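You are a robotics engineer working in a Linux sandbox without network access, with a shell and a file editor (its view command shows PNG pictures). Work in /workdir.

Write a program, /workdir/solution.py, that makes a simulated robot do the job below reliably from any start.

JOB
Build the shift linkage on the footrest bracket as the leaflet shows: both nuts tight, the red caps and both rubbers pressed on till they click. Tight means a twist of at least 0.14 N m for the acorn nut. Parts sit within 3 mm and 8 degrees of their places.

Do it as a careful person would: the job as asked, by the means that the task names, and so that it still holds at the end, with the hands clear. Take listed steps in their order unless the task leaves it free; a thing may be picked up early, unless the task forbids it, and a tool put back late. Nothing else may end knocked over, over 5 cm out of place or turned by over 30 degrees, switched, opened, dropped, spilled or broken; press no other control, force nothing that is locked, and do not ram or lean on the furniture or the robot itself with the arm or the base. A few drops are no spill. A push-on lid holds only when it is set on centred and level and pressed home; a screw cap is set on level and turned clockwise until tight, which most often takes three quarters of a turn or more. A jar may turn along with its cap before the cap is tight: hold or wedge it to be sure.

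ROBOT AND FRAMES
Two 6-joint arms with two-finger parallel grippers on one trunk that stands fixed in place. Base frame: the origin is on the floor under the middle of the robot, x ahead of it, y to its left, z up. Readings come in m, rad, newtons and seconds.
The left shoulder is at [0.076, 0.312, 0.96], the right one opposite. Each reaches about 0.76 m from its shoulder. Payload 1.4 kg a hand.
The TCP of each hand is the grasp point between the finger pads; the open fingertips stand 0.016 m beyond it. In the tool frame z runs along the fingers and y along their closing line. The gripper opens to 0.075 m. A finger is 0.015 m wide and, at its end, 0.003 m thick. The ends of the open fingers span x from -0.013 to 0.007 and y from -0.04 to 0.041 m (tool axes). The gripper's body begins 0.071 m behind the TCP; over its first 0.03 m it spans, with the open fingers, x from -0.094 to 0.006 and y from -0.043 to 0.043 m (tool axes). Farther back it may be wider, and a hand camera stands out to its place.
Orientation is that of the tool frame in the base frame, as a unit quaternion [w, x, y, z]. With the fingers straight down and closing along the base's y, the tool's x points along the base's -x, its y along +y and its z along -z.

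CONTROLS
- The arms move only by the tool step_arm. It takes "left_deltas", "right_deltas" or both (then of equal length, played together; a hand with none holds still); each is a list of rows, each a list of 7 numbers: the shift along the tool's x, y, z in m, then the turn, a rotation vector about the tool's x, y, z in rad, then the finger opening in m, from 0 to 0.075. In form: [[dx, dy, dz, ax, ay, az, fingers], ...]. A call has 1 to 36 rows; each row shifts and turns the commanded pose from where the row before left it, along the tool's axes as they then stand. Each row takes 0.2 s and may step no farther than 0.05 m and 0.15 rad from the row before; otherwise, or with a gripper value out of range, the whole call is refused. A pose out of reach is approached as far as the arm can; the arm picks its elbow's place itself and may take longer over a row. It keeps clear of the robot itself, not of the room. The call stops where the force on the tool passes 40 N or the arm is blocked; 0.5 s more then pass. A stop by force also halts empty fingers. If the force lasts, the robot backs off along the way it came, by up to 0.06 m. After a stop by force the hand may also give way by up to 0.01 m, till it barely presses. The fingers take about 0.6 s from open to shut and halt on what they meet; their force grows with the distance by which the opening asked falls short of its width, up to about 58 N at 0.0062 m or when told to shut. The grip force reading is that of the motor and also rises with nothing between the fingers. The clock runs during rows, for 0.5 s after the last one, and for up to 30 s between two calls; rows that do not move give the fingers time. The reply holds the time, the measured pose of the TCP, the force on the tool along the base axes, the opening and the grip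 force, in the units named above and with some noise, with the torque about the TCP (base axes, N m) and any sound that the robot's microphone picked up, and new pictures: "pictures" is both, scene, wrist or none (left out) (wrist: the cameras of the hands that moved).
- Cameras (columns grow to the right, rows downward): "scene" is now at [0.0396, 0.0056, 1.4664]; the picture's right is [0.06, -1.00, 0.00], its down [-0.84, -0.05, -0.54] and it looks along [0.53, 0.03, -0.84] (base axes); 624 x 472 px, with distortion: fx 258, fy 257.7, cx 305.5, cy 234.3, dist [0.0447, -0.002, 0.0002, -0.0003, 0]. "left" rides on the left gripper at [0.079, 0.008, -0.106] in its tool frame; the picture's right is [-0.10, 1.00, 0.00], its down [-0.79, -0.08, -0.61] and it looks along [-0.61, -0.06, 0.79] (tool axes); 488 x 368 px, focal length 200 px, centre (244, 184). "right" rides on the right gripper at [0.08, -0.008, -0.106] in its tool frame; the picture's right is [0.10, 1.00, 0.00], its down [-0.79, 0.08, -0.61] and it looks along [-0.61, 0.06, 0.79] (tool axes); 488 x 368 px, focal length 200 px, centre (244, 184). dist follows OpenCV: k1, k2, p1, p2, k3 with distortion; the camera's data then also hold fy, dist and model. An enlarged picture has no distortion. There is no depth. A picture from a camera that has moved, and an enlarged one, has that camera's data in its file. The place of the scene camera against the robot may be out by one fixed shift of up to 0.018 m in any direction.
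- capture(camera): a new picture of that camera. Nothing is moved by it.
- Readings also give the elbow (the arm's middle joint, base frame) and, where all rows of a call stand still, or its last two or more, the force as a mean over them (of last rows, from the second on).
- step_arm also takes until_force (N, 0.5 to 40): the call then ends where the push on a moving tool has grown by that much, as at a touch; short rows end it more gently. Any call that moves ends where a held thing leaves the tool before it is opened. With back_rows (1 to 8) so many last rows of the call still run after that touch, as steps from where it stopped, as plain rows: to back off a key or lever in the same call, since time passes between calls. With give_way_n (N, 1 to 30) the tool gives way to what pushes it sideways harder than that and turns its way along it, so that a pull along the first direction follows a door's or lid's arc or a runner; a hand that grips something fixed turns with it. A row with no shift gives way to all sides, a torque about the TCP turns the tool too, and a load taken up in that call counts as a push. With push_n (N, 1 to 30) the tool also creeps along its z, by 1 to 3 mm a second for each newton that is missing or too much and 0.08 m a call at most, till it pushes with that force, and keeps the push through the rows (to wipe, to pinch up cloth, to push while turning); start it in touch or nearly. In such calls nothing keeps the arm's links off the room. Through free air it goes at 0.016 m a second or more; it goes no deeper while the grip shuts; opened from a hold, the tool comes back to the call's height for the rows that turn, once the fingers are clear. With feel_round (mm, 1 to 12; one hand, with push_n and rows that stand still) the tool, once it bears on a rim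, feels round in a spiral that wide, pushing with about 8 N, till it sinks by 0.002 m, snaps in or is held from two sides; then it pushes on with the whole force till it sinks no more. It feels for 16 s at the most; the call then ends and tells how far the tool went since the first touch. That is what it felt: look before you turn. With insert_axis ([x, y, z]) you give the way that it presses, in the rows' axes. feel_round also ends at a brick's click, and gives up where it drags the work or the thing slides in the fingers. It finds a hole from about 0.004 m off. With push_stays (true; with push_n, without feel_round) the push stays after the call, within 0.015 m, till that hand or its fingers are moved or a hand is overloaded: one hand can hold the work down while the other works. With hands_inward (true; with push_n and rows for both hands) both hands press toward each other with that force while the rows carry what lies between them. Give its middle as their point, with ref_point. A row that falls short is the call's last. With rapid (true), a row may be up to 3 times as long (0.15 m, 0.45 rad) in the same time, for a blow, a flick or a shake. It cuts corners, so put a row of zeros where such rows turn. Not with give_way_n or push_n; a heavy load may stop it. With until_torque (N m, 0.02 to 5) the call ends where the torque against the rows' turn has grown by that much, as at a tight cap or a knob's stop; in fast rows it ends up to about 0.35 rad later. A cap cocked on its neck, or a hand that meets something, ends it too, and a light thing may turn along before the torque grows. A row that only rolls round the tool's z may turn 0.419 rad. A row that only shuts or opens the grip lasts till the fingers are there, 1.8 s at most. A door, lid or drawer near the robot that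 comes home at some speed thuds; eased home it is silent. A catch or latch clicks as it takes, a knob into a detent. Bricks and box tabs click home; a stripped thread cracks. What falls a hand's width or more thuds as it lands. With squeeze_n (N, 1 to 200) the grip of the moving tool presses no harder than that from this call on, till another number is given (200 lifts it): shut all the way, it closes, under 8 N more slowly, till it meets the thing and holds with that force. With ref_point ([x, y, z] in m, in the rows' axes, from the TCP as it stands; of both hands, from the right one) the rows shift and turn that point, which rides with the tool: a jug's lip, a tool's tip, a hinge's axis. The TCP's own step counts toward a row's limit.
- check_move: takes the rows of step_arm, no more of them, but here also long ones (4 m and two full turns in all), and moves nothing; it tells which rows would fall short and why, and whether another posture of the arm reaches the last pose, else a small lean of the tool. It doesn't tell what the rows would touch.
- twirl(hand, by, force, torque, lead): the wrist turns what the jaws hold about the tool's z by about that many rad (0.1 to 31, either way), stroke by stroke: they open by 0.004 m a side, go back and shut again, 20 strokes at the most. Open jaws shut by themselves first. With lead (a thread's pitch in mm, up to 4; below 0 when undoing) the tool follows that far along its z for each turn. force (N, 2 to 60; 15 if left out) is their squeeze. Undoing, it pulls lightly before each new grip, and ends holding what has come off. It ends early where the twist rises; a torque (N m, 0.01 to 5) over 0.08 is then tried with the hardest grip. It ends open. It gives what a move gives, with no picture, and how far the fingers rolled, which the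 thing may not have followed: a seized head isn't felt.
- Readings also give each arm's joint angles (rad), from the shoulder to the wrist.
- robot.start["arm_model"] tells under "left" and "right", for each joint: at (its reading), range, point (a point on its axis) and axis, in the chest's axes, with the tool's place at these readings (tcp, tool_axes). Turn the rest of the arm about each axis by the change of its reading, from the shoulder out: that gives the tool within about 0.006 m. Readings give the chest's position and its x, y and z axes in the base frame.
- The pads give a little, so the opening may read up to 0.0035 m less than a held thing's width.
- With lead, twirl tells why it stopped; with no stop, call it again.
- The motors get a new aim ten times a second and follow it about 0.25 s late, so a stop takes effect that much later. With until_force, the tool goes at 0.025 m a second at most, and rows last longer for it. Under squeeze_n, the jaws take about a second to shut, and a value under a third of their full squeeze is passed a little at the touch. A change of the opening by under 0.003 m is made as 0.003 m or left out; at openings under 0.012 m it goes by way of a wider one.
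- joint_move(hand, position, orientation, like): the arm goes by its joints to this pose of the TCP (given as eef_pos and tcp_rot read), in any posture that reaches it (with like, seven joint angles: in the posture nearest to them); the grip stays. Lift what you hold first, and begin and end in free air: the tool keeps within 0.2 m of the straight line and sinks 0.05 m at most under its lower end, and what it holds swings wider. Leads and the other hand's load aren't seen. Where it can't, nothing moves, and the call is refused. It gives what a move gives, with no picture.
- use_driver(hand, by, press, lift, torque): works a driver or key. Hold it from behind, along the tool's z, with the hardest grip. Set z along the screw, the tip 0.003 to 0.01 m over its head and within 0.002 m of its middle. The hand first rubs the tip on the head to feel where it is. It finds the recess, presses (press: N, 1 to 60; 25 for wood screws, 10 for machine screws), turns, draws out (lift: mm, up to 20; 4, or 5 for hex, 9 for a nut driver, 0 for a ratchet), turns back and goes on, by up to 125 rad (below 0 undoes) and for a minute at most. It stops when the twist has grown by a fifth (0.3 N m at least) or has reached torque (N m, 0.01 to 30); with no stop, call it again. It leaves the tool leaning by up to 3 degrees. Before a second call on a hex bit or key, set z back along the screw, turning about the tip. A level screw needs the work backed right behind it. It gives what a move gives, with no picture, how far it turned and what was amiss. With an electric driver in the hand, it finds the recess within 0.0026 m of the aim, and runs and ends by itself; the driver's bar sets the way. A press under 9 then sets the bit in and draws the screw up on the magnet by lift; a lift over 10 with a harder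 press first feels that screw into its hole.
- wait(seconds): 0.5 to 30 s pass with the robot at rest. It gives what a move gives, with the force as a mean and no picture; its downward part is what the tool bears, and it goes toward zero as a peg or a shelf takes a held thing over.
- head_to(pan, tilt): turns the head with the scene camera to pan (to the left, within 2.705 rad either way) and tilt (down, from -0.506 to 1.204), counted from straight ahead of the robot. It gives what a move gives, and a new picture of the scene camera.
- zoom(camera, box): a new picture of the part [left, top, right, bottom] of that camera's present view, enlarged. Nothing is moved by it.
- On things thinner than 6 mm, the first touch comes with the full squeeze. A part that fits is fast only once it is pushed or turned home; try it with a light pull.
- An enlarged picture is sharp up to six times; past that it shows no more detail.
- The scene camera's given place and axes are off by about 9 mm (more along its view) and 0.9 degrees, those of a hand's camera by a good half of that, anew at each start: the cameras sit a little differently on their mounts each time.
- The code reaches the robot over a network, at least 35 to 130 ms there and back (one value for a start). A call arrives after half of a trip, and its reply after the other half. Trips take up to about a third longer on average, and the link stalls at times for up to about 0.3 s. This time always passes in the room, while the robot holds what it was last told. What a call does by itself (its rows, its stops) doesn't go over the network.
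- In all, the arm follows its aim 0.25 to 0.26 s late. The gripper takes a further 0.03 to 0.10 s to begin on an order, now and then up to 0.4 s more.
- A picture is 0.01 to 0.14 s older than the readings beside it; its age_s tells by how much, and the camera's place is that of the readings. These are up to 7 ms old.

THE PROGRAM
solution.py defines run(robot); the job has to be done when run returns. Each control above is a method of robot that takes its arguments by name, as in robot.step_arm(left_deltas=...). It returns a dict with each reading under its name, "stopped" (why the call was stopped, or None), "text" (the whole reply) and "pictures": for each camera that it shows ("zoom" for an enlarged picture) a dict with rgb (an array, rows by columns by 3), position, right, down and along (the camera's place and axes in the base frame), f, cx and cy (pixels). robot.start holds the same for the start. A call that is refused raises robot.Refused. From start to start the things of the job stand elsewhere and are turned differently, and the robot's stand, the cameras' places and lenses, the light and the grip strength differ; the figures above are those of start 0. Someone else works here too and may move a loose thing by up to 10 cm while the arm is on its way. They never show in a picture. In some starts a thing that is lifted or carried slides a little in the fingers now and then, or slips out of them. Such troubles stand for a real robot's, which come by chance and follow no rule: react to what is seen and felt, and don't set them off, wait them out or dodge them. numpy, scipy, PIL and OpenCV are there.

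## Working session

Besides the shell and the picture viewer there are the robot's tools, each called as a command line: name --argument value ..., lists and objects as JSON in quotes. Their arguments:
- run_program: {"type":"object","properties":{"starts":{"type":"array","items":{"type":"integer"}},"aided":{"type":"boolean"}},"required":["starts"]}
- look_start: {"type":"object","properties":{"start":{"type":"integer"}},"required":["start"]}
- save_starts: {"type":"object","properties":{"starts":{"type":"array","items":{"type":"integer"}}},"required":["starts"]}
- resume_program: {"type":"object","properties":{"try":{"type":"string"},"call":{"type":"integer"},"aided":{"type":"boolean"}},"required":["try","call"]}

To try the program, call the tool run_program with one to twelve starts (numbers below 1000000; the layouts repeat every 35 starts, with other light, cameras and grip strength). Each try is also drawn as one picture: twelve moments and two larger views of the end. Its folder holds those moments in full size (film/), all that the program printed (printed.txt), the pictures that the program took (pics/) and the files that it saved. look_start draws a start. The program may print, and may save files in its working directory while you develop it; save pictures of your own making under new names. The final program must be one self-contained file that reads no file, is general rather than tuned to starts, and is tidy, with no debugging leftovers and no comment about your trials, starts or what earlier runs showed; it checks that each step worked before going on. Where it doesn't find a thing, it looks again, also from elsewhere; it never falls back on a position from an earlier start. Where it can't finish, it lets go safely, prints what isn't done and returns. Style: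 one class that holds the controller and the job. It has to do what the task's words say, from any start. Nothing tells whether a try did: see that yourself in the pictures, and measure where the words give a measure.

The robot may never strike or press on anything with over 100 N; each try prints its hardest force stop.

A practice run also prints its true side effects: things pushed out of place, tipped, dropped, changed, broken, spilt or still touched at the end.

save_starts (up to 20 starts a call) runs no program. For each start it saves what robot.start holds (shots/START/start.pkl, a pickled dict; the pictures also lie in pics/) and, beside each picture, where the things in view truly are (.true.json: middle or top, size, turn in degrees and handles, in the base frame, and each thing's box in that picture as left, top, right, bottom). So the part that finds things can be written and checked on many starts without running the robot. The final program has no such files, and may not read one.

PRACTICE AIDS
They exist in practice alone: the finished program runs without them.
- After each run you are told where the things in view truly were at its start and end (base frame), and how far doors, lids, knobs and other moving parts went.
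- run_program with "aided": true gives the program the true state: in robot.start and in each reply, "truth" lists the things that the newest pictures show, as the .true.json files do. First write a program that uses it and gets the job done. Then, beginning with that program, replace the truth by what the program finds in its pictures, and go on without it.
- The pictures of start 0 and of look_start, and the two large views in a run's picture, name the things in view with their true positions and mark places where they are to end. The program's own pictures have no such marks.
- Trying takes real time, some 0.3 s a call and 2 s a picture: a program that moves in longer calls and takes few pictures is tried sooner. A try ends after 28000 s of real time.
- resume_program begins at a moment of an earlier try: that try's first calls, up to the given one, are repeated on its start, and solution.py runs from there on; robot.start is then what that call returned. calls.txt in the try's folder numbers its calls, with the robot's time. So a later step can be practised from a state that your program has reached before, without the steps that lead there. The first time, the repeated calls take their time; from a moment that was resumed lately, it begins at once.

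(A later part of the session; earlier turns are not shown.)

View /workdir/tmp/a.png

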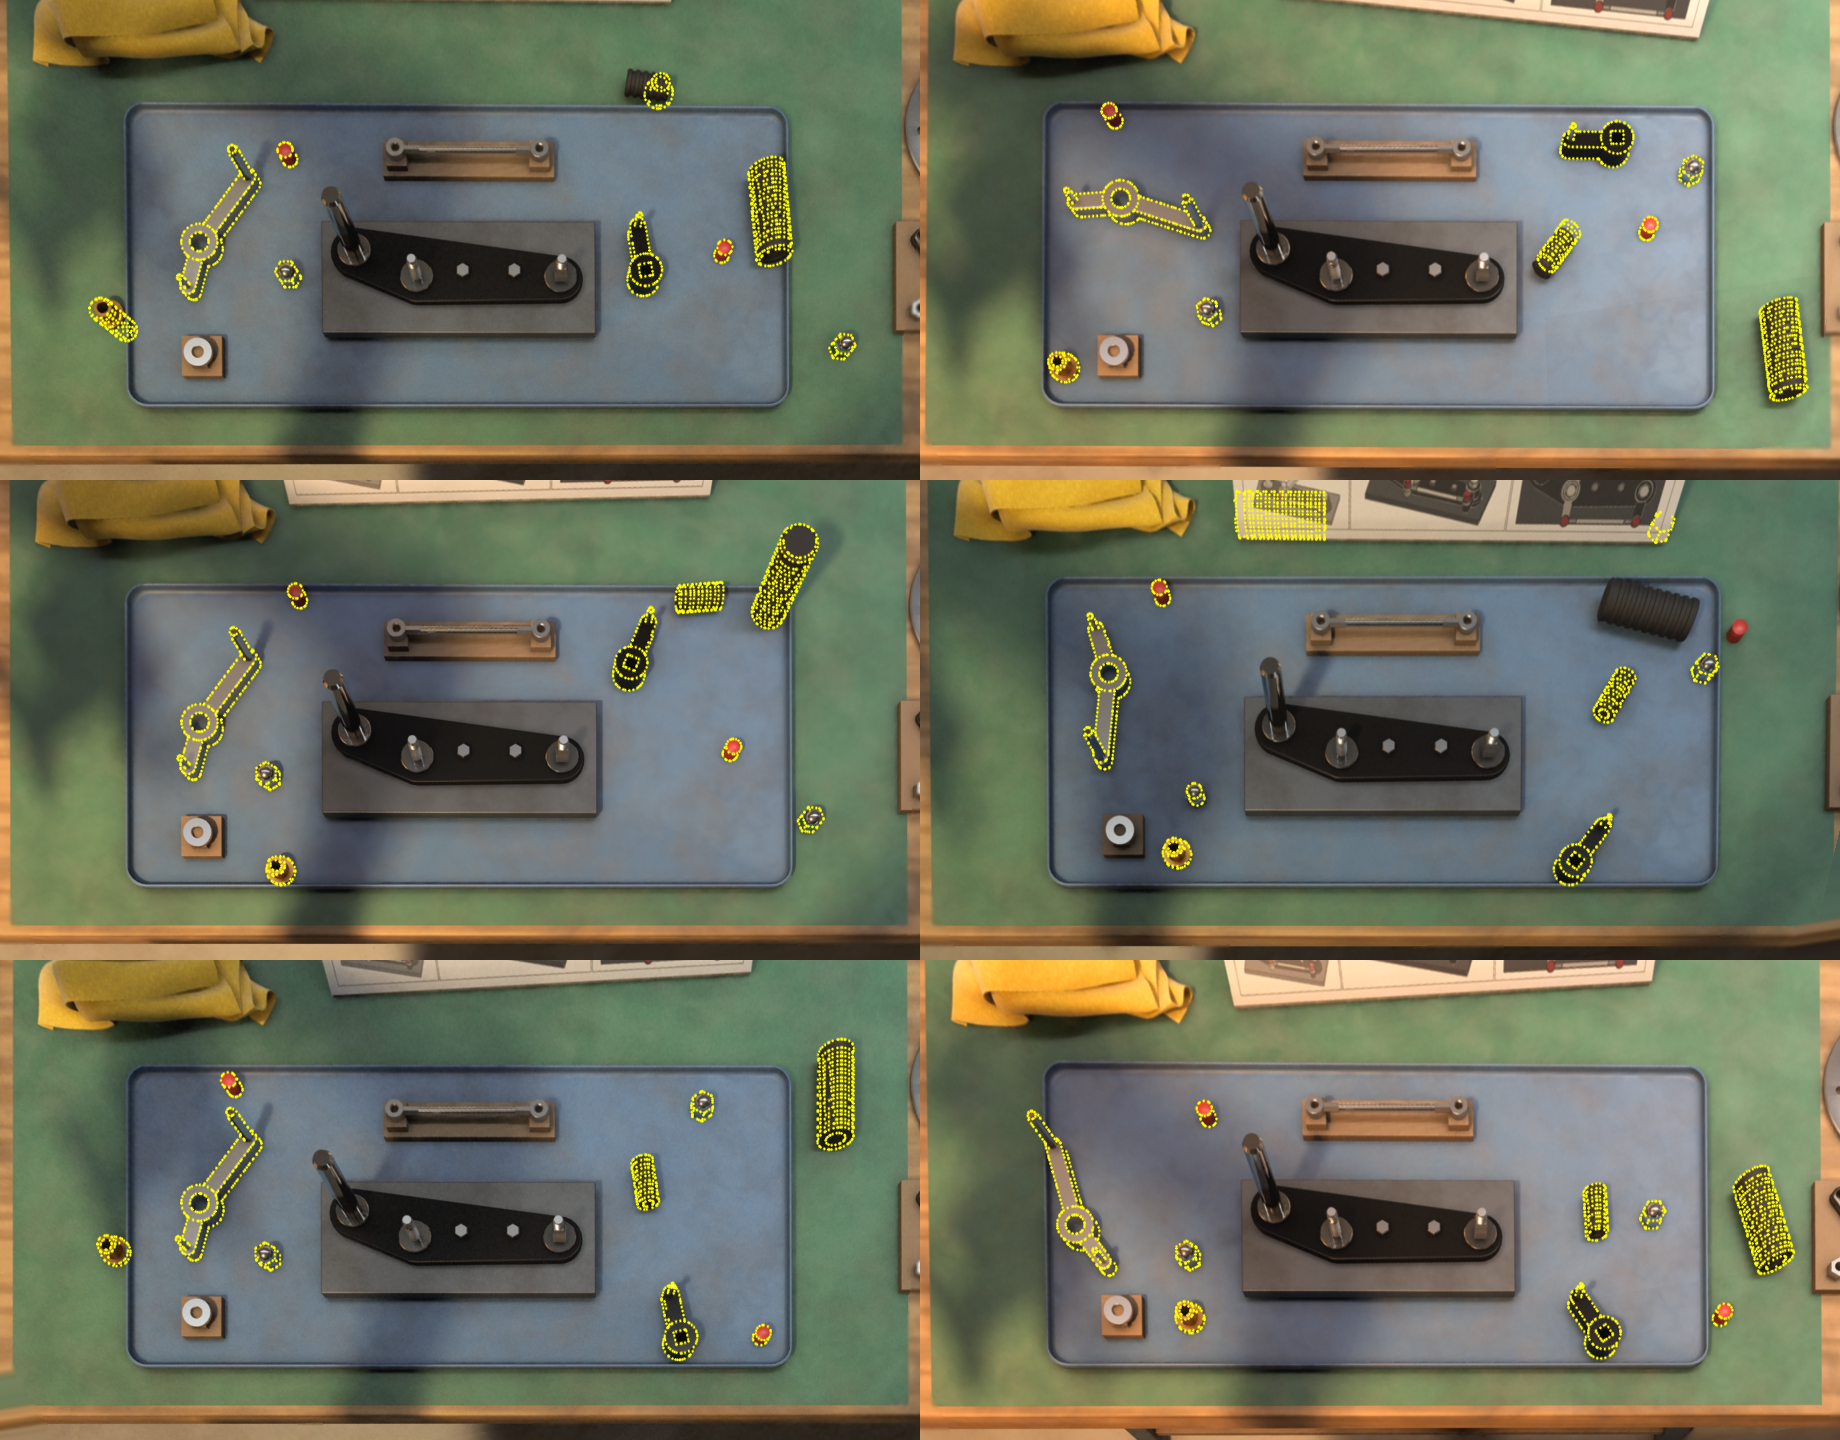

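```bash
cd /workdir; ls -la . src dev runs tmp | head -150; cat src/a_geom.py src/b_shape.py
```

```text
.:
total 64
drwxr-xr-x  9 agent agent  4096 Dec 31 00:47 .
drwxr-xr-x 22 root  root   4096 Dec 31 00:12 ..
drwxr-xr-x  2 agent agent  4096 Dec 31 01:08 dev
-rw-r--r--  1 agent agent   474 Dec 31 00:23 mont.py
drwxr-xr-x  2 agent agent  4096 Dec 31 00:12 pics
drwxr-xr-x 21 agent agent  4096 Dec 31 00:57 runs
drwxr-xr-x 22 agent agent  4096 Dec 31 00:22 shots
-rw-r--r--  1 agent agent 22176 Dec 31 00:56 solution.py
drwxr-xr-x  2 agent agent  4096 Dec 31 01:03 src
drwxr-xr-x  3 agent agent  4096 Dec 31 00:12 start0
drwxr-xr-x  2 agent agent  4096 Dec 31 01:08 tmp

dev:
total 136
drwxr-xr-x 2 agent agent  4096 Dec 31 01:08 .
drwxr-xr-x 9 agent agent  4096 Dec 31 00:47 ..
-rw-r--r-- 1 agent agent  3090 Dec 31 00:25 base.py
-rw-r--r-- 1 agent agent  1795 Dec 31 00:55 common.py
-rw-r--r-- 1 agent agent  1274 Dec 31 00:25 e1.py
-rw-r--r-- 1 agent agent  1127 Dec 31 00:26 e2.py
-rw-r--r-- 1 agent agent  2443 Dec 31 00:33 e3.py
-rw-r--r-- 1 agent agent  1746 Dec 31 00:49 e4.py
-rw-r--r-- 1 agent agent   830 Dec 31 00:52 e5.py
-rw-r--r-- 1 agent agent  2300 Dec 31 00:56 e6.py
-rw-r--r-- 1 agent agent  2746 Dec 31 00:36 f1.py
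-rw-r--r-- 1 agent agent  1386 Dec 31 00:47 k1.py
-rw-r--r-- 1 agent agent   641 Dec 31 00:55 k2.py
-rw-r--r-- 1 agent agent  1218 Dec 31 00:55 k3.py
-rw-r--r-- 1 agent agent   913 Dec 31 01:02 k4.py
-rw-r--r-- 1 agent agent  1109 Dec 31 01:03 k5.py
-rw-r--r-- 1 agent agent  1753 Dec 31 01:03 k6.py
-rw-r--r-- 1 agent agent  2174 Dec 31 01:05 k7.py
-rw-r--r-- 1 agent agent  1055 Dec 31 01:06 k8.py
-rw-r--r-- 1 agent agent  2586 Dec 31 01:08 k9.py
-rw-r--r-- 1 agent agent  1929 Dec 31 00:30 m1.py
-rw-r--r-- 1 agent agent  1036 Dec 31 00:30 m2.py
-rw-r--r-- 1 agent agent   567 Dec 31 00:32 m3.py
-rw-r--r-- 1 agent agent  1856 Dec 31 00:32 m4.py
-rw-r--r-- 1 agent agent  1018 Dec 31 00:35 m5.py
-rw-r--r-- 1 agent agent   584 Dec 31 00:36 m6.py
-rw-r--r-- 1 agent agent  1953 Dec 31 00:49 probe.py
-rw-r--r-- 1 agent agent  6033 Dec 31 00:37 s1.py
-rw-r--r-- 1 agent agent  1437 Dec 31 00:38 s2.py
-rw-r--r-- 1 agent agent 12677 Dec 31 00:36 vis.py

runs:
total 84
drwxr-xr-x 21 agent agent 4096 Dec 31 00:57 .
drwxr-xr-x  9 agent agent 4096 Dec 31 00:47 ..
drwxr-xr-x  4 agent agent 4096 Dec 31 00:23 002_start0
drwxr-xr-x  4 agent agent 4096 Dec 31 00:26 003_start0
drwxr-xr-x  4 agent agent 4096 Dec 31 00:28 004_start0
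drwxr-xr-x  4 agent agent 4096 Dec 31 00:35 005_start0
drwxr-xr-x  4 agent agent 4096 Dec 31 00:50 006_start1
drwxr-xr-x  4 agent agent 4096 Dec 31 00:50 006_start2
drwxr-xr-x  4 agent agent 4096 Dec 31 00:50 006_start3
drwxr-xr-x  4 agent agent 4096 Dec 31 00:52 007_start11
drwxr-xr-x  4 agent agent 4096 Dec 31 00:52 007_start13
drwxr-xr-x  4 agent agent 4096 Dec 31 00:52 007_start14
drwxr-xr-x  4 agent agent 4096 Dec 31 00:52 007_start15
drwxr-xr-x  4 agent agent 4096 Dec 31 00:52 007_start17
drwxr-xr-x  4 agent agent 4096 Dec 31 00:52 007_start5
drwxr-xr-x  4 agent agent 4096 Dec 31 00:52 007_start6
drwxr-xr-x  4 agent agent 4096 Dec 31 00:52 007_start8
drwxr-xr-x  4 agent agent 4096 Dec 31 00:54 008_start0
drwxr-xr-x  4 agent agent 4096 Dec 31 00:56 009_start0
drwxr-xr-x  4 agent agent 4096 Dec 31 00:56 009_start17
drwxr-xr-x  4 agent agent 4096 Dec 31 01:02 010_start0

src:
total 48
drwxr-xr-x 2 agent agent 4096 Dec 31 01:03 .
drwxr-xr-x 9 agent agent 4096 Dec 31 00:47 ..
-rw-r--r-- 1 agent agent 5288 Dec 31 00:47 a_geom.py
-rw-r--r-- 1 agent agent 4689 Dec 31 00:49 b_shape.py
-rw-r--r-- 1 agent agent 6038 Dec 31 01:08 c_parts.py
-rw-r--r-- 1 agent agent 7946 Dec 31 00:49 d_vision.py
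-rw-r--r-- 1 agent agent 5631 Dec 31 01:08 e_find.py

tmp:
total 14112
drwxr-xr-x 2 agent agent    4096 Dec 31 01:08 .
drwxr-xr-x 9 agent agent    4096 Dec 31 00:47 ..
-rw-r--r-- 1 agent agent 3055508 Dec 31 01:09 a.png
-rw-r--r-- 1 agent agent 2656525 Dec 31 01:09 b.png
-rw-r--r-- 1 agent agent    7221 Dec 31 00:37 fing.pkl
-rw-r--r-- 1 agent agent  127627 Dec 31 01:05 hands0.pkl
-rw-r--r-- 1 agent agent  106365 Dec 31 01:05 hands1.pkl
-rw-r--r-- 1 agent agent   37692 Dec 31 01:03 heads.pkl
-rw-r--r-- 1 agent agent    8482 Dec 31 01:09 o0
-rw-r--r-- 1 agent agent    7067 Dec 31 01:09 o1
-rw-r--r-- 1 agent agent   52423 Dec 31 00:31 obs2.pkl
-rw-r--r-- 1 agent agent  361251 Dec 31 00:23 s0.png
-rw-r--r-- 1 agent agent  454577 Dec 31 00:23 s1.png
-rw-r--r-- 1 agent agent  416632 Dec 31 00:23 s10.png
-rw-r--r-- 1 agent agent  394451 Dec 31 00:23 s11.png
-rw-r--r-- 1 agent agent  442824 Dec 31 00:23 s12.png
-rw-r--r-- 1 agent agent  397504 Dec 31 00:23 s13.png
-rw-r--r-- 1 agent agent  404598 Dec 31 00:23 s14.png
-rw-r--r-- 1 agent agent  409240 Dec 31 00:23 s15.png
-rw-r--r-- 1 agent agent  396798 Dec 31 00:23 s16.png
-rw-r--r-- 1 agent agent  476837 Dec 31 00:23 s17.png
-rw-r--r-- 1 agent agent  370286 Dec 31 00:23 s18.png
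-rw-r--r-- 1 agent agent  399124 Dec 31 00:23 s19.png
-rw-r--r-- 1 agent agent  447092 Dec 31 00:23 s2.png
-rw-r--r-- 1 agent agent  386274 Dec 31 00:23 s3.png
-rw-r--r-- 1 agent agent  378759 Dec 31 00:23 s4.png
-rw-r--r-- 1 agent agent  475206 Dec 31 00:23 s5.png
-rw-r--r-- 1 agent agent  450487 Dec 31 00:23 s6.png
-rw-r--r-- 1 agent agent  379343 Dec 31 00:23 s7.png
-rw-r--r-- 1 agent agent  395449 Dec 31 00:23 s8.png
-rw-r--r-- 1 agent agent  474121 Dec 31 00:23 s9.png
-rw-r--r-- 1 agent agent   13810 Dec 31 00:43 scene.pkl
"""Builds the shift linkage on the footrest bracket with two arms and three cameras.

Lengths are in mm and angles in rad. Poses are 4 x 4 matrices in the work frame, which has its
origin on the tray floor under the middle of the bracket, y along the bracket and z up.
"""
from types import SimpleNamespace as Record

import cv2
import numpy as np
from scipy.spatial.transform import Rotation

DEG = np.pi / 180
EX, EY, EZ = np.eye(3)
EYE = np.eye(4)
HANDS = ("left", "right")


# ---------------------------------------------------------------- rigid motions

def unit(v):
    return v / np.maximum(np.linalg.norm(v, axis=-1, keepdims=True), 1e-12)


def rot(vector):
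    vector = np.array(vector, float)
    return Rotation.from_rotvec(vector.reshape(-1, 3)).as_matrix().reshape(*vector.shape, 3)


def rotvec(R):
    return Rotation.from_matrix(np.array(R).reshape(-1, 3, 3)).as_rotvec().reshape(R.shape[:-1])


def pose(p=(0, 0, 0), R=np.eye(3)):
    p = np.asarray(p, float)
    T = np.zeros((*np.broadcast_shapes(p.shape[:-1], R.shape[:-2]), 4, 4))
    T[..., :3, :3], T[..., :3, 3], T[..., 3, 3] = R, p, 1
    return T


def turn(axis, angle):
    return pose(R=rot(np.multiply.outer(angle, axis)))


def inv(T):
    R = np.swapaxes(T[..., :3, :3], -1, -2)
    return pose(-(R @ T[..., :3, 3:])[..., 0], R)


def apply(T, points):
    points = np.asarray(points, float)
    shift = T[..., :3, 3] if points.ndim == 1 else T[..., None, :3, 3]
    return points @ np.swapaxes(T[..., :3, :3], -1, -2) + shift


def nudged(T, step):
    """T shifted, and turned about its own origin, by a step along the outer axes."""
    return pose(T[..., :3, 3] + step[..., :3], rot(step[..., 3:]) @ T[..., :3, :3])


def gap(A, B):
    """The step that nudges A into B."""
    R = B[..., :3, :3] @ np.swapaxes(A[..., :3, :3], -1, -2)
    return np.concatenate([B[..., :3, 3] - A[..., :3, 3], rotvec(R)], -1)


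def raised(T, height):
    return pose(np.multiply.outer(height, EZ)) @ T


def wrap(angle, period=2 * np.pi):
    return (angle + period / 2) % period - period / 2


def angle_about(axis, a, b):
    def dot(u, v):
        return (u * v).sum(-1)
    return np.arctan2(dot(np.cross(a, b), axis), dot(a, b) - dot(a, axis) * dot(b, axis))


def heading(T):
    return np.arctan2(T[..., 1, 0], T[..., 0, 0])


def downward(yaw, lean=0.0):
    """Fingers down with the camera on the side opposite yaw; they lean toward yaw by lean."""
    return turn(EZ, yaw) @ turn(EY, np.pi - np.asarray(lean))


# ---------------------------------------------------------------- arm kinematics

def make_chain(model, chest):
    used = [0, 1, 3, 4, 5, 6]
    points = (np.array(model["point"])[used] + chest) * 1000
    axes = unit(np.array(model["axis"])[used])
    axes[2] = axes[3] = axes[1]
    tool = pose((np.array(model["tcp"]) + chest) * 1000,
                Rotation.from_matrix(np.transpose(model["tool_axes"])).as_matrix())
    wrist = points[5] + axes[5] * ((points[4] - points[5]) @ axes[5])
    return Record(at=np.array(model["at"])[used], limits=np.array(model["range"])[used],
                  points=points, axes=axes, tool=tool, wrist=wrist)


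def forward(chain, q):
    """Tool poses and Jacobians for joint angles."""
    T, axes, points = EYE, [], []
    for axis, point, angle in zip(chain.axes, chain.points, np.moveaxis(q - chain.at, -1, 0)):
        T = T @ pose(point) @ turn(axis, angle) @ pose(-point)
        axes.append(T[..., :3, :3] @ axis)
        points.append(apply(T, point))
    T = T @ chain.tool
    columns = [np.concatenate([np.cross(a, T[..., :3, 3] - p), a], -1) for a, p in zip(axes, points)]
    return T, np.stack(columns, -1)


def backward(chain, T):
    """Joint angles for tool poses; the elbow's is NaN where the arm is too short."""
    p, a = chain.points, chain.axes
    out = unit(np.cross(a[1], EZ))
    out *= np.sign(out @ (chain.wrist - p[0]))
    up = np.cross(a[1], out)

    def flat(v):
        return v @ out + 1j * (v @ up)

    M = T @ inv(chain.tool)
    swing = angle_about(a[0], out, apply(M, chain.wrist) - p[0])
    M = pose(p[0]) @ turn(a[0], -swing) @ pose(-p[0]) @ M
    roll_axis = M[..., :3, :3] @ a[5]
    bend_axis = unit(np.cross(a[1], roll_axis)) * np.sign(np.cross(a[1], a[5]) @ a[4])
    pitch = np.angle(flat(bend_axis) / flat(a[4]))
    reach = flat(apply(M, chain.wrist) - p[1]) - flat(chain.wrist - p[3]) * np.exp(1j * pitch)
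    upper, fore = flat(p[2] - p[1]), flat(p[3] - p[2])
    with np.errstate(invalid="ignore"):
        fold = np.arccos((abs(reach) ** 2 - abs(upper) ** 2 - abs(fore) ** 2) / (2 * abs(upper * fore)))
    elbow = fold * np.sign(np.angle(fore / upper)) - np.angle(fore / upper)
    shoulder = np.angle(reach) - np.angle(upper + fore * np.exp(1j * elbow))
    R = rot(np.multiply.outer(pitch, a[1]))
    bend = angle_about(bend_axis, R @ a[5], roll_axis)
    roll = angle_about(roll_axis, bend_axis, M[..., :3, :3] @ a[4])
    q = chain.at + np.stack([swing, shoulder, elbow, pitch - shoulder - elbow, bend, roll], -1)
    middle = chain.limits.mean(1)
    return middle + wrap(q - middle)


def joint_room(chain, q):
    """How far the nearest joint is from its limit."""
    room = np.minimum(q - chain.limits[:, 0], chain.limits[:, 1] - q)
    return np.nan_to_num(room, nan=-1.0).min(-1)


# ---------------------------------------------------------------- shapes

def circle(radius, at=(0, 0), corners=32, span=(0, 360)):
    angles = np.linspace(*span, corners, endpoint=span != (0, 360)) * DEG
    return np.c_[np.cos(angles), np.sin(angles)] * radius + at


def rectangle(length, width, at=(0, 0), radius=0):
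    corners = np.array([[1, 1], [-1, 1], [-1, -1], [1, -1]]) * [length / 2 - radius, width / 2 - radius]
    if not radius:
        return corners + at
    return np.vstack([circle(radius, c + at, 6, (90 * k, 90 * k + 90)) for k, c in enumerate(corners)])


def solid(outline, low, high, top=None, at=EYE, rims="lh", bore=False, sides=True):
    """A convex outline drawn up from low to high. rims names the ends that show as edges."""
    count = len(outline)
    A = np.c_[outline, np.full(count, low)]
    B = np.c_[outline if top is None else top, np.full(count, high)]
    A2, B2, up = np.roll(A, -1, 0), np.roll(B, -1, 0), np.tile(EZ, (count, 1))
    normals = unit(np.cross(A2 - A + B2 - B, B - A))
    before = np.roll(normals, 1, 0)
    edges = [np.zeros((0, 13))]
    if "l" in rims:
        edges.append(np.c_[A, A2, -up if bore else normals, -up, np.zeros(count)])
    if "h" in rims:
        edges.append(np.c_[B, B2, up if bore else normals, up, np.zeros(count)])
    if sides and not bore:
        edges.append(np.c_[A, B, normals, before, (normals * before).sum(1) > 0.85])
    edges, R = np.vstack(edges), at[:3, :3]
    faces = np.vstack([normals, -EZ, EZ]) @ R.T
    corners = apply(at, np.vstack([A, B]))
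    middle = corners.mean(0)
    return Record(
        edges=np.c_[apply(at, edges[:, :3]), apply(at, edges[:, 3:6]),
                    edges[:, 6:9] @ R.T, edges[:, 9:12] @ R.T, edges[:, 12]],
        faces=faces, offsets=(faces * apply(at, np.vstack([A, A[0], B[0]]))).sum(1), bore=bore,
        corners=corners, middle=middle, radius=np.linalg.norm(corners - middle, axis=1).max())


def cylinder(radius, low, high, centre=(0, 0), top=None, corners=32, **options):
    top = None if top is None else circle(top, centre, corners)
    return solid(circle(radius, centre, corners), low, high, top, **options)


def stud(radius, low, high, centre, chamfer):
    return [cylinder(radius, low, high - chamfer, centre, corners=20, rims=""),
            cylinder(radius, high - chamfer, high, centre, radius - chamfer, 20, rims="h")]


def bar(length, half_width, height, direction):
    outline = np.vstack([[12, -half_width], circle(half_width, (length, 0), 9, (-90, 90)), [12, half_width]])
    return solid(outline, 0, height, at=turn(EZ, direction))


def make_shape(solids, like=None):
    """Solids together with points along their edges."""
    edges = np.vstack([s.edges for s in solids])
    owner = np.concatenate([np.full(len(s.edges), k) for k, s in enumerate(solids)])
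    counts = np.maximum(1, np.linalg.norm(edges[:, 3:6] - edges[:, :3], axis=1).round()).astype(int)
    index = np.repeat(np.arange(len(edges)), counts)
    share = np.concatenate([(np.arange(n) + 0.5) / n for n in counts])
    if like is not None:
        index, share = like.index, like.share
    edges, owner = edges[index], owner[index]
    points = edges[:, :3] + (edges[:, 3:6] - edges[:, :3]) * share[:, None]
    keep = np.ones(len(points), bool)
    for k, s in enumerate(solids):
        if not s.bore and like is None:
            depth = points @ s.faces.T - s.offsets
            buried = (depth < 0.05).all(1) & ((depth > -0.3).sum(1) <= 1)
            keep &= ~(buried & (owner != k) & ~np.array([o.bore for o in solids])[owner])
    edges = edges[keep]
    return Record(solids=[s for s in solids if not s.bore], points=points[keep], index=index[keep], share=share[keep],
                  along=unit(edges[:, 3:6] - edges[:, :3]), normals=(edges[:, 6:9], edges[:, 9:12]),
                  smooth=edges[:, 12] > 0)


def hidden(shape, eye, points, slack=0.15):
    """Which points the shape covers, seen from eye; a negative slack widens the shape."""
    rays = points - eye
    lengths = (rays * rays).sum(1)
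    covered = np.zeros(len(points), bool)
    for s in shape.solids:
        share = np.clip(rays @ (s.middle - eye) / lengths, 0, 1)
        miss = eye + share[:, None] * rays - s.middle
        near = np.flatnonzero(((miss * miss).sum(1) < (s.radius + 2) ** 2) & ~covered)
        if len(near):
            speed = rays[near] @ s.faces.T
            with np.errstate(all="ignore"):
                meet = (s.offsets - slack - s.faces @ eye) / speed
            enter = np.maximum(np.where(speed < 0, meet, 0).max(1), 0)
            covered[near] = enter < np.minimum(np.where(speed >= 0, meet, 1).min(1), 1)
    return covered
```

```bash
cd /workdir; cat src/c_parts.py src/d_vision.py
```

```text
# ---------------------------------------------------------------- the station, the parts, the hand

PIVOT, SHAFT, POST = (-5, 40), (-5, -100), (20, 100)
CRANK = 45
TOE = (75, -30)
TRAY = (-125, 175, -330, 330)
MAT_LEVEL = -4


def station_solids():
    casting = np.vstack([circle(21.1, SHAFT, 10, (181, 354)), circle(23.3, POST, 10, (-6, 148)), [-27.7, 44.4]])
    return [
        solid(rectangle(109.5, 269.5), 0, 13.3),
        solid(casting, 13.3, 20.4),
        *[cylinder(15.8, 20.4, 22, centre, rims="h") for centre in (PIVOT, SHAFT, POST)],
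        *[cylinder(6.97, 20.4, 25.9, (0, y), corners=6, rims="h", sides=False) for y in (-5, -55)],
        *stud(5.02, 22, 54.3, PIVOT, 1.01),
        solid(rectangle(12.04, 12.04, SHAFT), 22, 41.2, rims="h"),
        *stud(5.02, 41.2, 54.3, SHAFT, 1.01),
        *stud(8.75, 22, 106.1, POST, 1.8),
        solid(rectangle(34.8, 169.6, (120, -10)), 0, 8.1),
        *[solid(rectangle(19.9, 19.9, (120, y)), 8.1, 16.0, rims="h") for y in (60, -80)],
        solid(rectangle(39.5, 39.5, (-75, 255)), 0, 8.1),
        solid(rectangle(298.5, 658.5, (25, 0), 19.5), 0, 7.0, rims="h", bore=True),
        solid(rectangle(294.0, 654.0, (25, 0), 17.5), 0, 7.0, rims="h", bore=True)]


def bushing_solids():
    return [cylinder(13.8, 0, 3.9), cylinder(8.8, 3.9, 15.8), cylinder(5.35, 0, 15.8, bore=True)]


def lever_solids():
    return [cylinder(17.85, 0, 12.0), cylinder(9.3, 0, 12.0, bore=True),
            bar(CRANK, 7.46, 11.7, np.pi), bar(np.hypot(*TOE), 7.46, 11.7, np.arctan2(*TOE[::-1])),
            *stud(3.0, 11.7, 27.9, (-CRANK, 0), 0.6), *stud(4.95, 11.7, 47.9, TOE, 1.2)]


def washer_solids():
    return [cylinder(13.8, 0, 2.9), cylinder(5.8, 0, 2.9, bore=True)]


def arm_solids():
    return [cylinder(15.85, 0, 18.6), solid(rectangle(12.4, 12.4), 0, 18.6, bore=True),
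            bar(CRANK, 7.6, 15.6, np.pi), *stud(2.9, 15.6, 32.5, (-CRANK, 0), 0.6)]


def nut_solids():
    radii, levels = 8.2 * np.cos(np.arange(5) * 0.37), 11.6 + 7.4 * np.sin(np.arange(5) * 0.37)
    return [cylinder(10.97, 0, 11.6, corners=6),
            *[cylinder(radii[k], *levels[k:k + 2], top=radii[k + 1], corners=24, rims="") for k in range(4)]]


def rod_solids():
    ends = [(0, 70), (0, -70)]
    return [*[cylinder(9.0, 0, 7.9, end) for end in ends], *[cylinder(3.4, 0, 7.9, end, bore=True) for end in ends],
            *[solid(rectangle(7.0, 16, (0, y)), 0.9, 7.1) for y in (54, -54)],
            cylinder(3.1, -46, 46, corners=16, at=pose([0, 0, 4]) @ turn(EX, np.pi / 2), rims="")]


def cap_solids():
    return [cylinder(7.45, 0, 13.3), cylinder(7.45, 13.3, 14.4, top=2, rims="", sides=False)]


def rubber_solids(radius, core, bore, start, width, ribs, neck, lip, length, crown):
    return [*[cylinder(radius, 8 * k + start, 8 * k + start + width, corners=24) for k in range(ribs)],
            cylinder(core, 0, neck, corners=24, rims=""), cylinder(bore, 0, 10, corners=24, rims="l", bore=True),
            cylinder(core, neck, lip, top=radius, corners=24, rims="h"),
            cylinder(radius, lip, length, top=crown, corners=24, rims="h")]


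def peg_rubber_solids():
    return rubber_solids(16.9, 15.5, 9.3, 0.5, 4.5, 10, 80.0, 85.0, 87.0, 14.5)


def toe_rubber_solids():
    return rubber_solids(10.9, 9.6, 5.3, 0.5, 4.5, 5, 38.5, 41.5, 43.0, 9.0)


FINGER_LAYERS = [  # z, then the back in x and the inner and outer face in y; the front is at x = 6
    (16, -4.74, 0, 2.37), (14, -6.67, 0, 3.05), (4, -16.16, 0, 4.84), (-8, -26.8, 0.63, 6.91),
    (-14, -32.2, 1.02, 8.7), (-22, -39.6, 1.52, 12.11), (-34, -50.12, 2.24, 17.15), (-44, -60.28, 2.86, 21.34)]


def finger_solids(side, opening=0):
    outlines = [np.array([[6, outer], [back, outer], [back, inner], [6, inner]])[::side] * [1, side]
                + [0, side * opening / 2] for _, back, inner, outer in FINGER_LAYERS]
    return [solid(outlines[k + 1], FINGER_LAYERS[k + 1][0], FINGER_LAYERS[k][0], outlines[k], rims="" if k else "h")
            for k in range(len(outlines) - 1)]


STATION = make_shape(station_solids())
FINGERS = {side: make_shape(finger_solids(side)) for side in (1, -1)}
PALM = make_shape([solid(rectangle(100, 130, (-44, 0)), -200, -44)])
SHAPES = {name: make_shape(solids()) for name, solids in {
    "bushing": bushing_solids, "lever": lever_solids, "washer": washer_solids, "arm": arm_solids,
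    "nut": nut_solids, "rod": rod_solids, "cap": cap_solids,
    "peg rubber": peg_rubber_solids, "toe rubber": toe_rubber_solids}.items()}


def hand_screens(opening):
    return [(FINGERS[side], pose([0, side * opening / 2, 0])) for side in (1, -1)] + [(PALM, EYE)]


def rest(tip, width, yaws=None, period=None, lying=None, spots=((0, 0),)):
    """A way in which a part stands or lies, and how it is gripped then.

    lying is the part's pose on the level ground, period the turn after which it looks the same,
    tip the height of the fingertips, yaws the hand's headings in degrees (None for any).
    """
    return Record(tip=tip, width=width, period=period, spots=spots, pose=EYE if lying is None else lying,
                  yaws=np.array(range(0, 360, 15) if yaws is None else yaws) * DEG)


def on_side(axis_height, length):
    return pose([-length / 2, 0, axis_height]) @ turn(EY, np.pi / 2)


def both_ways(*yaws):
    return [yaw + half for yaw in yaws for half in (0, 180)]


RESTS = {
    "bushing": [rest(6, 17.6)],
    "lever": [rest(2.5, 35.7, both_ways(-55, -40, -25, -10, 5, 20, 35), 360)],
    "washer": [rest(-2.5, 27.6)],
    "arm": [rest(5, 31.7, both_ways(-45, -30, -15, 0, 15, 30, 45), 360)],
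    "nut": [rest(2.5, 19, both_ways(0, 60, 120), 60)],
    "rod": [rest(-2.5, 6.2, both_ways(90), 180)],
    "cap": [rest(3, 14.9)],
    "peg rubber": [rest(5, 33, both_ways(0), 360, on_side(16.3, 87), [(12, 0), (24, 0), (0, 0)]), rest(58, 33)],
    "toe rubber": [rest(2.5, 21, both_ways(0), 360, on_side(10.5, 43), [(3, 0), (9, 0)]), rest(22, 21)],
}


def ground_level(x, y):
    return 0 if TRAY[0] < x < TRAY[1] and TRAY[2] < y < TRAY[3] else MAT_LEVEL


# ---------------------------------------------------------------- matching shapes to pictures

def make_view(picture):
    axes = np.transpose([picture[name] for name in ("right", "down", "along")])
    rgb = np.asarray(picture["rgb"])
    return Record(rgb=rgb, f=picture["f"], centre=np.array([picture["cx"], picture["cy"]]) - 0.5,
                  size=np.array(rgb.shape[1::-1]), maps={},
                  pose=pose(np.array(picture["position"]) * 1000, Rotation.from_matrix(axes).as_matrix()),
                  tones=cv2.GaussianBlur(np.sqrt(rgb.astype(np.float32) + 8) * 16, (0, 0), 0.8))


def project(view, points):
    return points[..., :2] / np.maximum(points[..., 2:], 1e-3) * view.f + view.centre


def in_frame(view, pixels, margin=3):
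    return ((pixels > margin) & (pixels < view.size - 1 - margin)).all(-1)


def outline(view, shape, T, screens=(), spacing=4):
    """Visible edge points of a shape at T (camera frame): indices, pixels and normals."""
    eye = inv(T)[:3, 3]
    front, front2 = (((eye - shape.points) * n).sum(1) > 0 for n in shape.normals)
    index = np.flatnonzero(np.where(shape.smooth, front != front2, front | front2))
    points = apply(T, shape.points[index])
    pixels = project(view, points)
    normals = unit(project(view, points + 0.1 * shape.along[index] @ T[:3, :3].T) - pixels)[:, ::-1] * [1, -1]
    cells = np.c_[pixels // spacing, np.arctan2(*normals.T) % np.pi // 0.8] @ [1e6, 1e2, 1]
    keep = np.flatnonzero(in_frame(view, pixels) & (points[:, 2] > 10))
    keep = keep[~hidden(shape, eye, shape.points[index[keep]])]
    keep = keep[np.unique(cells[keep], return_index=True)[1]]
    for screen, place, slack in screens:
        back = inv(place)
        keep = keep[~hidden(screen, back[:3, 3], apply(back, points[keep]), slack)]
    return index[keep], pixels[keep], normals[keep]


def find_edges(view, pixels, normals, reach):
    """Distance along each normal to the likeliest edge, and that edge's weight."""
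    steps = np.arange(-reach - 1, reach + 1.01, 0.5)
    profile = 0
    for side in (-1.5, 0, 1.5):
        spots = (pixels + side * normals[:, ::-1] * [1, -1])[:, None] + steps[:, None] * normals[:, None]
        profile = profile + cv2.remap(view.tones, spots.astype(np.float32), None, cv2.INTER_LINEAR,
                                      borderMode=cv2.BORDER_REPLICATE)
    slope = np.linalg.norm(profile[:, 2:] - profile[:, :-2], axis=2) / 3
    a, b, c, steps = slope[:, :-2], slope[:, 1:-1], slope[:, 2:], steps[2:-2]
    merit = np.where((b >= a) & (b > c), np.sqrt(b) * np.exp(-0.5 * (steps / (0.6 * reach)) ** 2), 0)
    best = np.arange(len(pixels)), merit.argmax(1)
    weight = np.where(merit[best] > 0, np.clip((b[best] - 2.5) / 10, 0, 1), 0)
    shift = steps[best[1]] + 0.25 * (a - c)[best] / np.minimum((a - 2 * b + c)[best], -1e-6)
    return np.where(weight > 0, shift, 0), weight


def edge_maps(view, shrink):
    """How strongly each pixel shows an edge, for twelve directions."""
    if shrink not in view.maps:
        tones = cv2.resize(view.tones, None, fx=1 / shrink, fy=1 / shrink, interpolation=cv2.INTER_AREA)
        gx, gy = (cv2.Sobel(tones, cv2.CV_32F, k, 1 - k, scale=1 / 8) for k in (1, 0))
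        xx, xy, yy = (gx * gx).sum(2), (gx * gy).sum(2), (gy * gy).sum(2)
        power = xx + yy + 1e-6
        strength = np.sqrt(power) / (np.sqrt(power) + 5)
        maps = []
        for angle in np.arange(12) * np.pi / 6:
            response = strength * np.maximum(0, ((xx - yy) * np.cos(angle) + 2 * xy * np.sin(angle)) / power) ** 2
            maps.append(cv2.GaussianBlur(response, (0, 0), 1.1) - cv2.GaussianBlur(response, (0, 0), 7))
        view.maps[shrink] = np.array(maps, np.float32)
    return view.maps[shrink]


def best_shift(view, pixels, normals, reach, shrink=1):
    """The shift in pixels, up to reach, that lays an outline best on the picture, and its merit."""
    maps, r = edge_maps(view, shrink), int(reach / shrink)
    bins = np.round(np.arctan2(normals[:, 1], normals[:, 0]) / np.pi * 12).astype(int) % 12
    total = np.zeros((2 * r + 1, 2 * r + 1), np.float32)
    for (x, y), k in zip((np.round((pixels + 0.5) / shrink - 0.5).astype(int) - r).tolist(), bins):
        patch = maps[k, max(y, 0):max(y + 2 * r + 1, 0), max(x, 0):max(x + 2 * r + 1, 0)]
        top, left = max(-y, 0), max(-x, 0)
        total[top:top + patch.shape[0], left:left + patch.shape[1]] += patch
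    row, column = np.unravel_index(total.argmax(), total.shape)
    return np.array([column - r, row - r]) * shrink, float(total[row, column])


def spread(shift, tilt):
    """A pose's covariance from its deviations along and about x, y and z."""
    return np.diag(np.r_[np.broadcast_to(shift, 3), np.broadcast_to(tilt, 3)] ** 2 + 1e-10)


def target(shape, T, doubt=None, riding=False):
    """A shape to match; it rides with the camera's carrier or stands in the work frame."""
    return Record(shape=shape, pose=T, prior=T, doubt=doubt, riding=riding, score=0.0, count=0)


def match(views, carrier, doubt, mount, targets, screens=(), reaches=(6, 4, 3, 2, 2), start=None):
    """Fits the pose of a camera's carrier, and of the targets in doubt, to the pictures' edges.

    Screens ride with the carrier and only cover things. Returns the carrier's pose and the
    information that the pictures hold about it; targets get their pose and score.
    """
    T = carrier if start is None else start
    loose = [t for t in targets if t.doubt is not None]
    slots = {id(t): slice(6 * k + 6, 6 * k + 12) for k, t in enumerate(loose)}
    priors = np.zeros((6 * len(loose) + 6,) * 2)
    for k, covariance in enumerate([doubt] + [t.doubt for t in loose]):
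        priors[6 * k:6 * k + 6, 6 * k:6 * k + 6] = np.linalg.inv(covariance)

    def seen_from(t):
        return inv(mount if t.riding else T @ mount)

    for reach in reaches:
        covers = [(shape, inv(mount) @ place, -0.7) for shape, place in screens]
        found = []
        for t in targets:
            others = covers + [(o.shape, seen_from(o) @ o.pose, 0.15) for o in targets if o is not t]
            for view in views:
                index, pixels, normals = outline(view, t.shape, seen_from(t) @ t.pose, others)
                if len(index):
                    shift, weight = find_edges(view, pixels, normals, reach)
                    found.append((t, view, index, pixels + shift[:, None] * normals, normals, weight))
        for _ in range(3):
            H = priors.copy()
            b = priors @ np.concatenate([gap(T, carrier)] + [gap(t.pose, t.prior) for t in loose])
            for t in targets:
                t.score = t.count = 0
            for t, view, index, edges, normals, weight in found:
                V, points = seen_from(t), apply(t.pose, t.shape.points[index])
                P = apply(V, points)
                miss = ((edges - project(view, P)) * normals).sum(1)
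                scale = view.f / P[:, 2]
                slope = np.c_[normals, -(normals * P[:, :2]).sum(1) / P[:, 2]] * scale[:, None] @ V[:3, :3]
                J = np.zeros((len(index), len(b)))
                if not t.riding:
                    J[:, :6] = -np.c_[slope, np.cross(points - T[:3, 3], slope)]
                if t.doubt is not None:
                    J[:, slots[id(t)]] = np.c_[slope, np.cross(points - t.pose[:3, 3], slope)]
                trust = weight / (1 + (miss / (0.3 * reach)) ** 2) ** 2 / (0.4 + 0.04 * scale ** 2)
                H += J.T @ (J * trust[:, None])
                b += J.T @ (trust * miss)
                t.score += (weight * (abs(miss) < 0.8 + 0.1 * scale)).sum()
                t.count += len(index)
            step = np.linalg.solve(H, b)
            T = nudged(T, step[:6])
            for t in loose:
                t.pose = nudged(t.pose, step[slots[id(t)]])
    for t in targets:
        t.score /= max(t.count, 1)
    return T, np.linalg.inv(np.linalg.inv(H)[:6, :6]) - priors[:6, :6]
```

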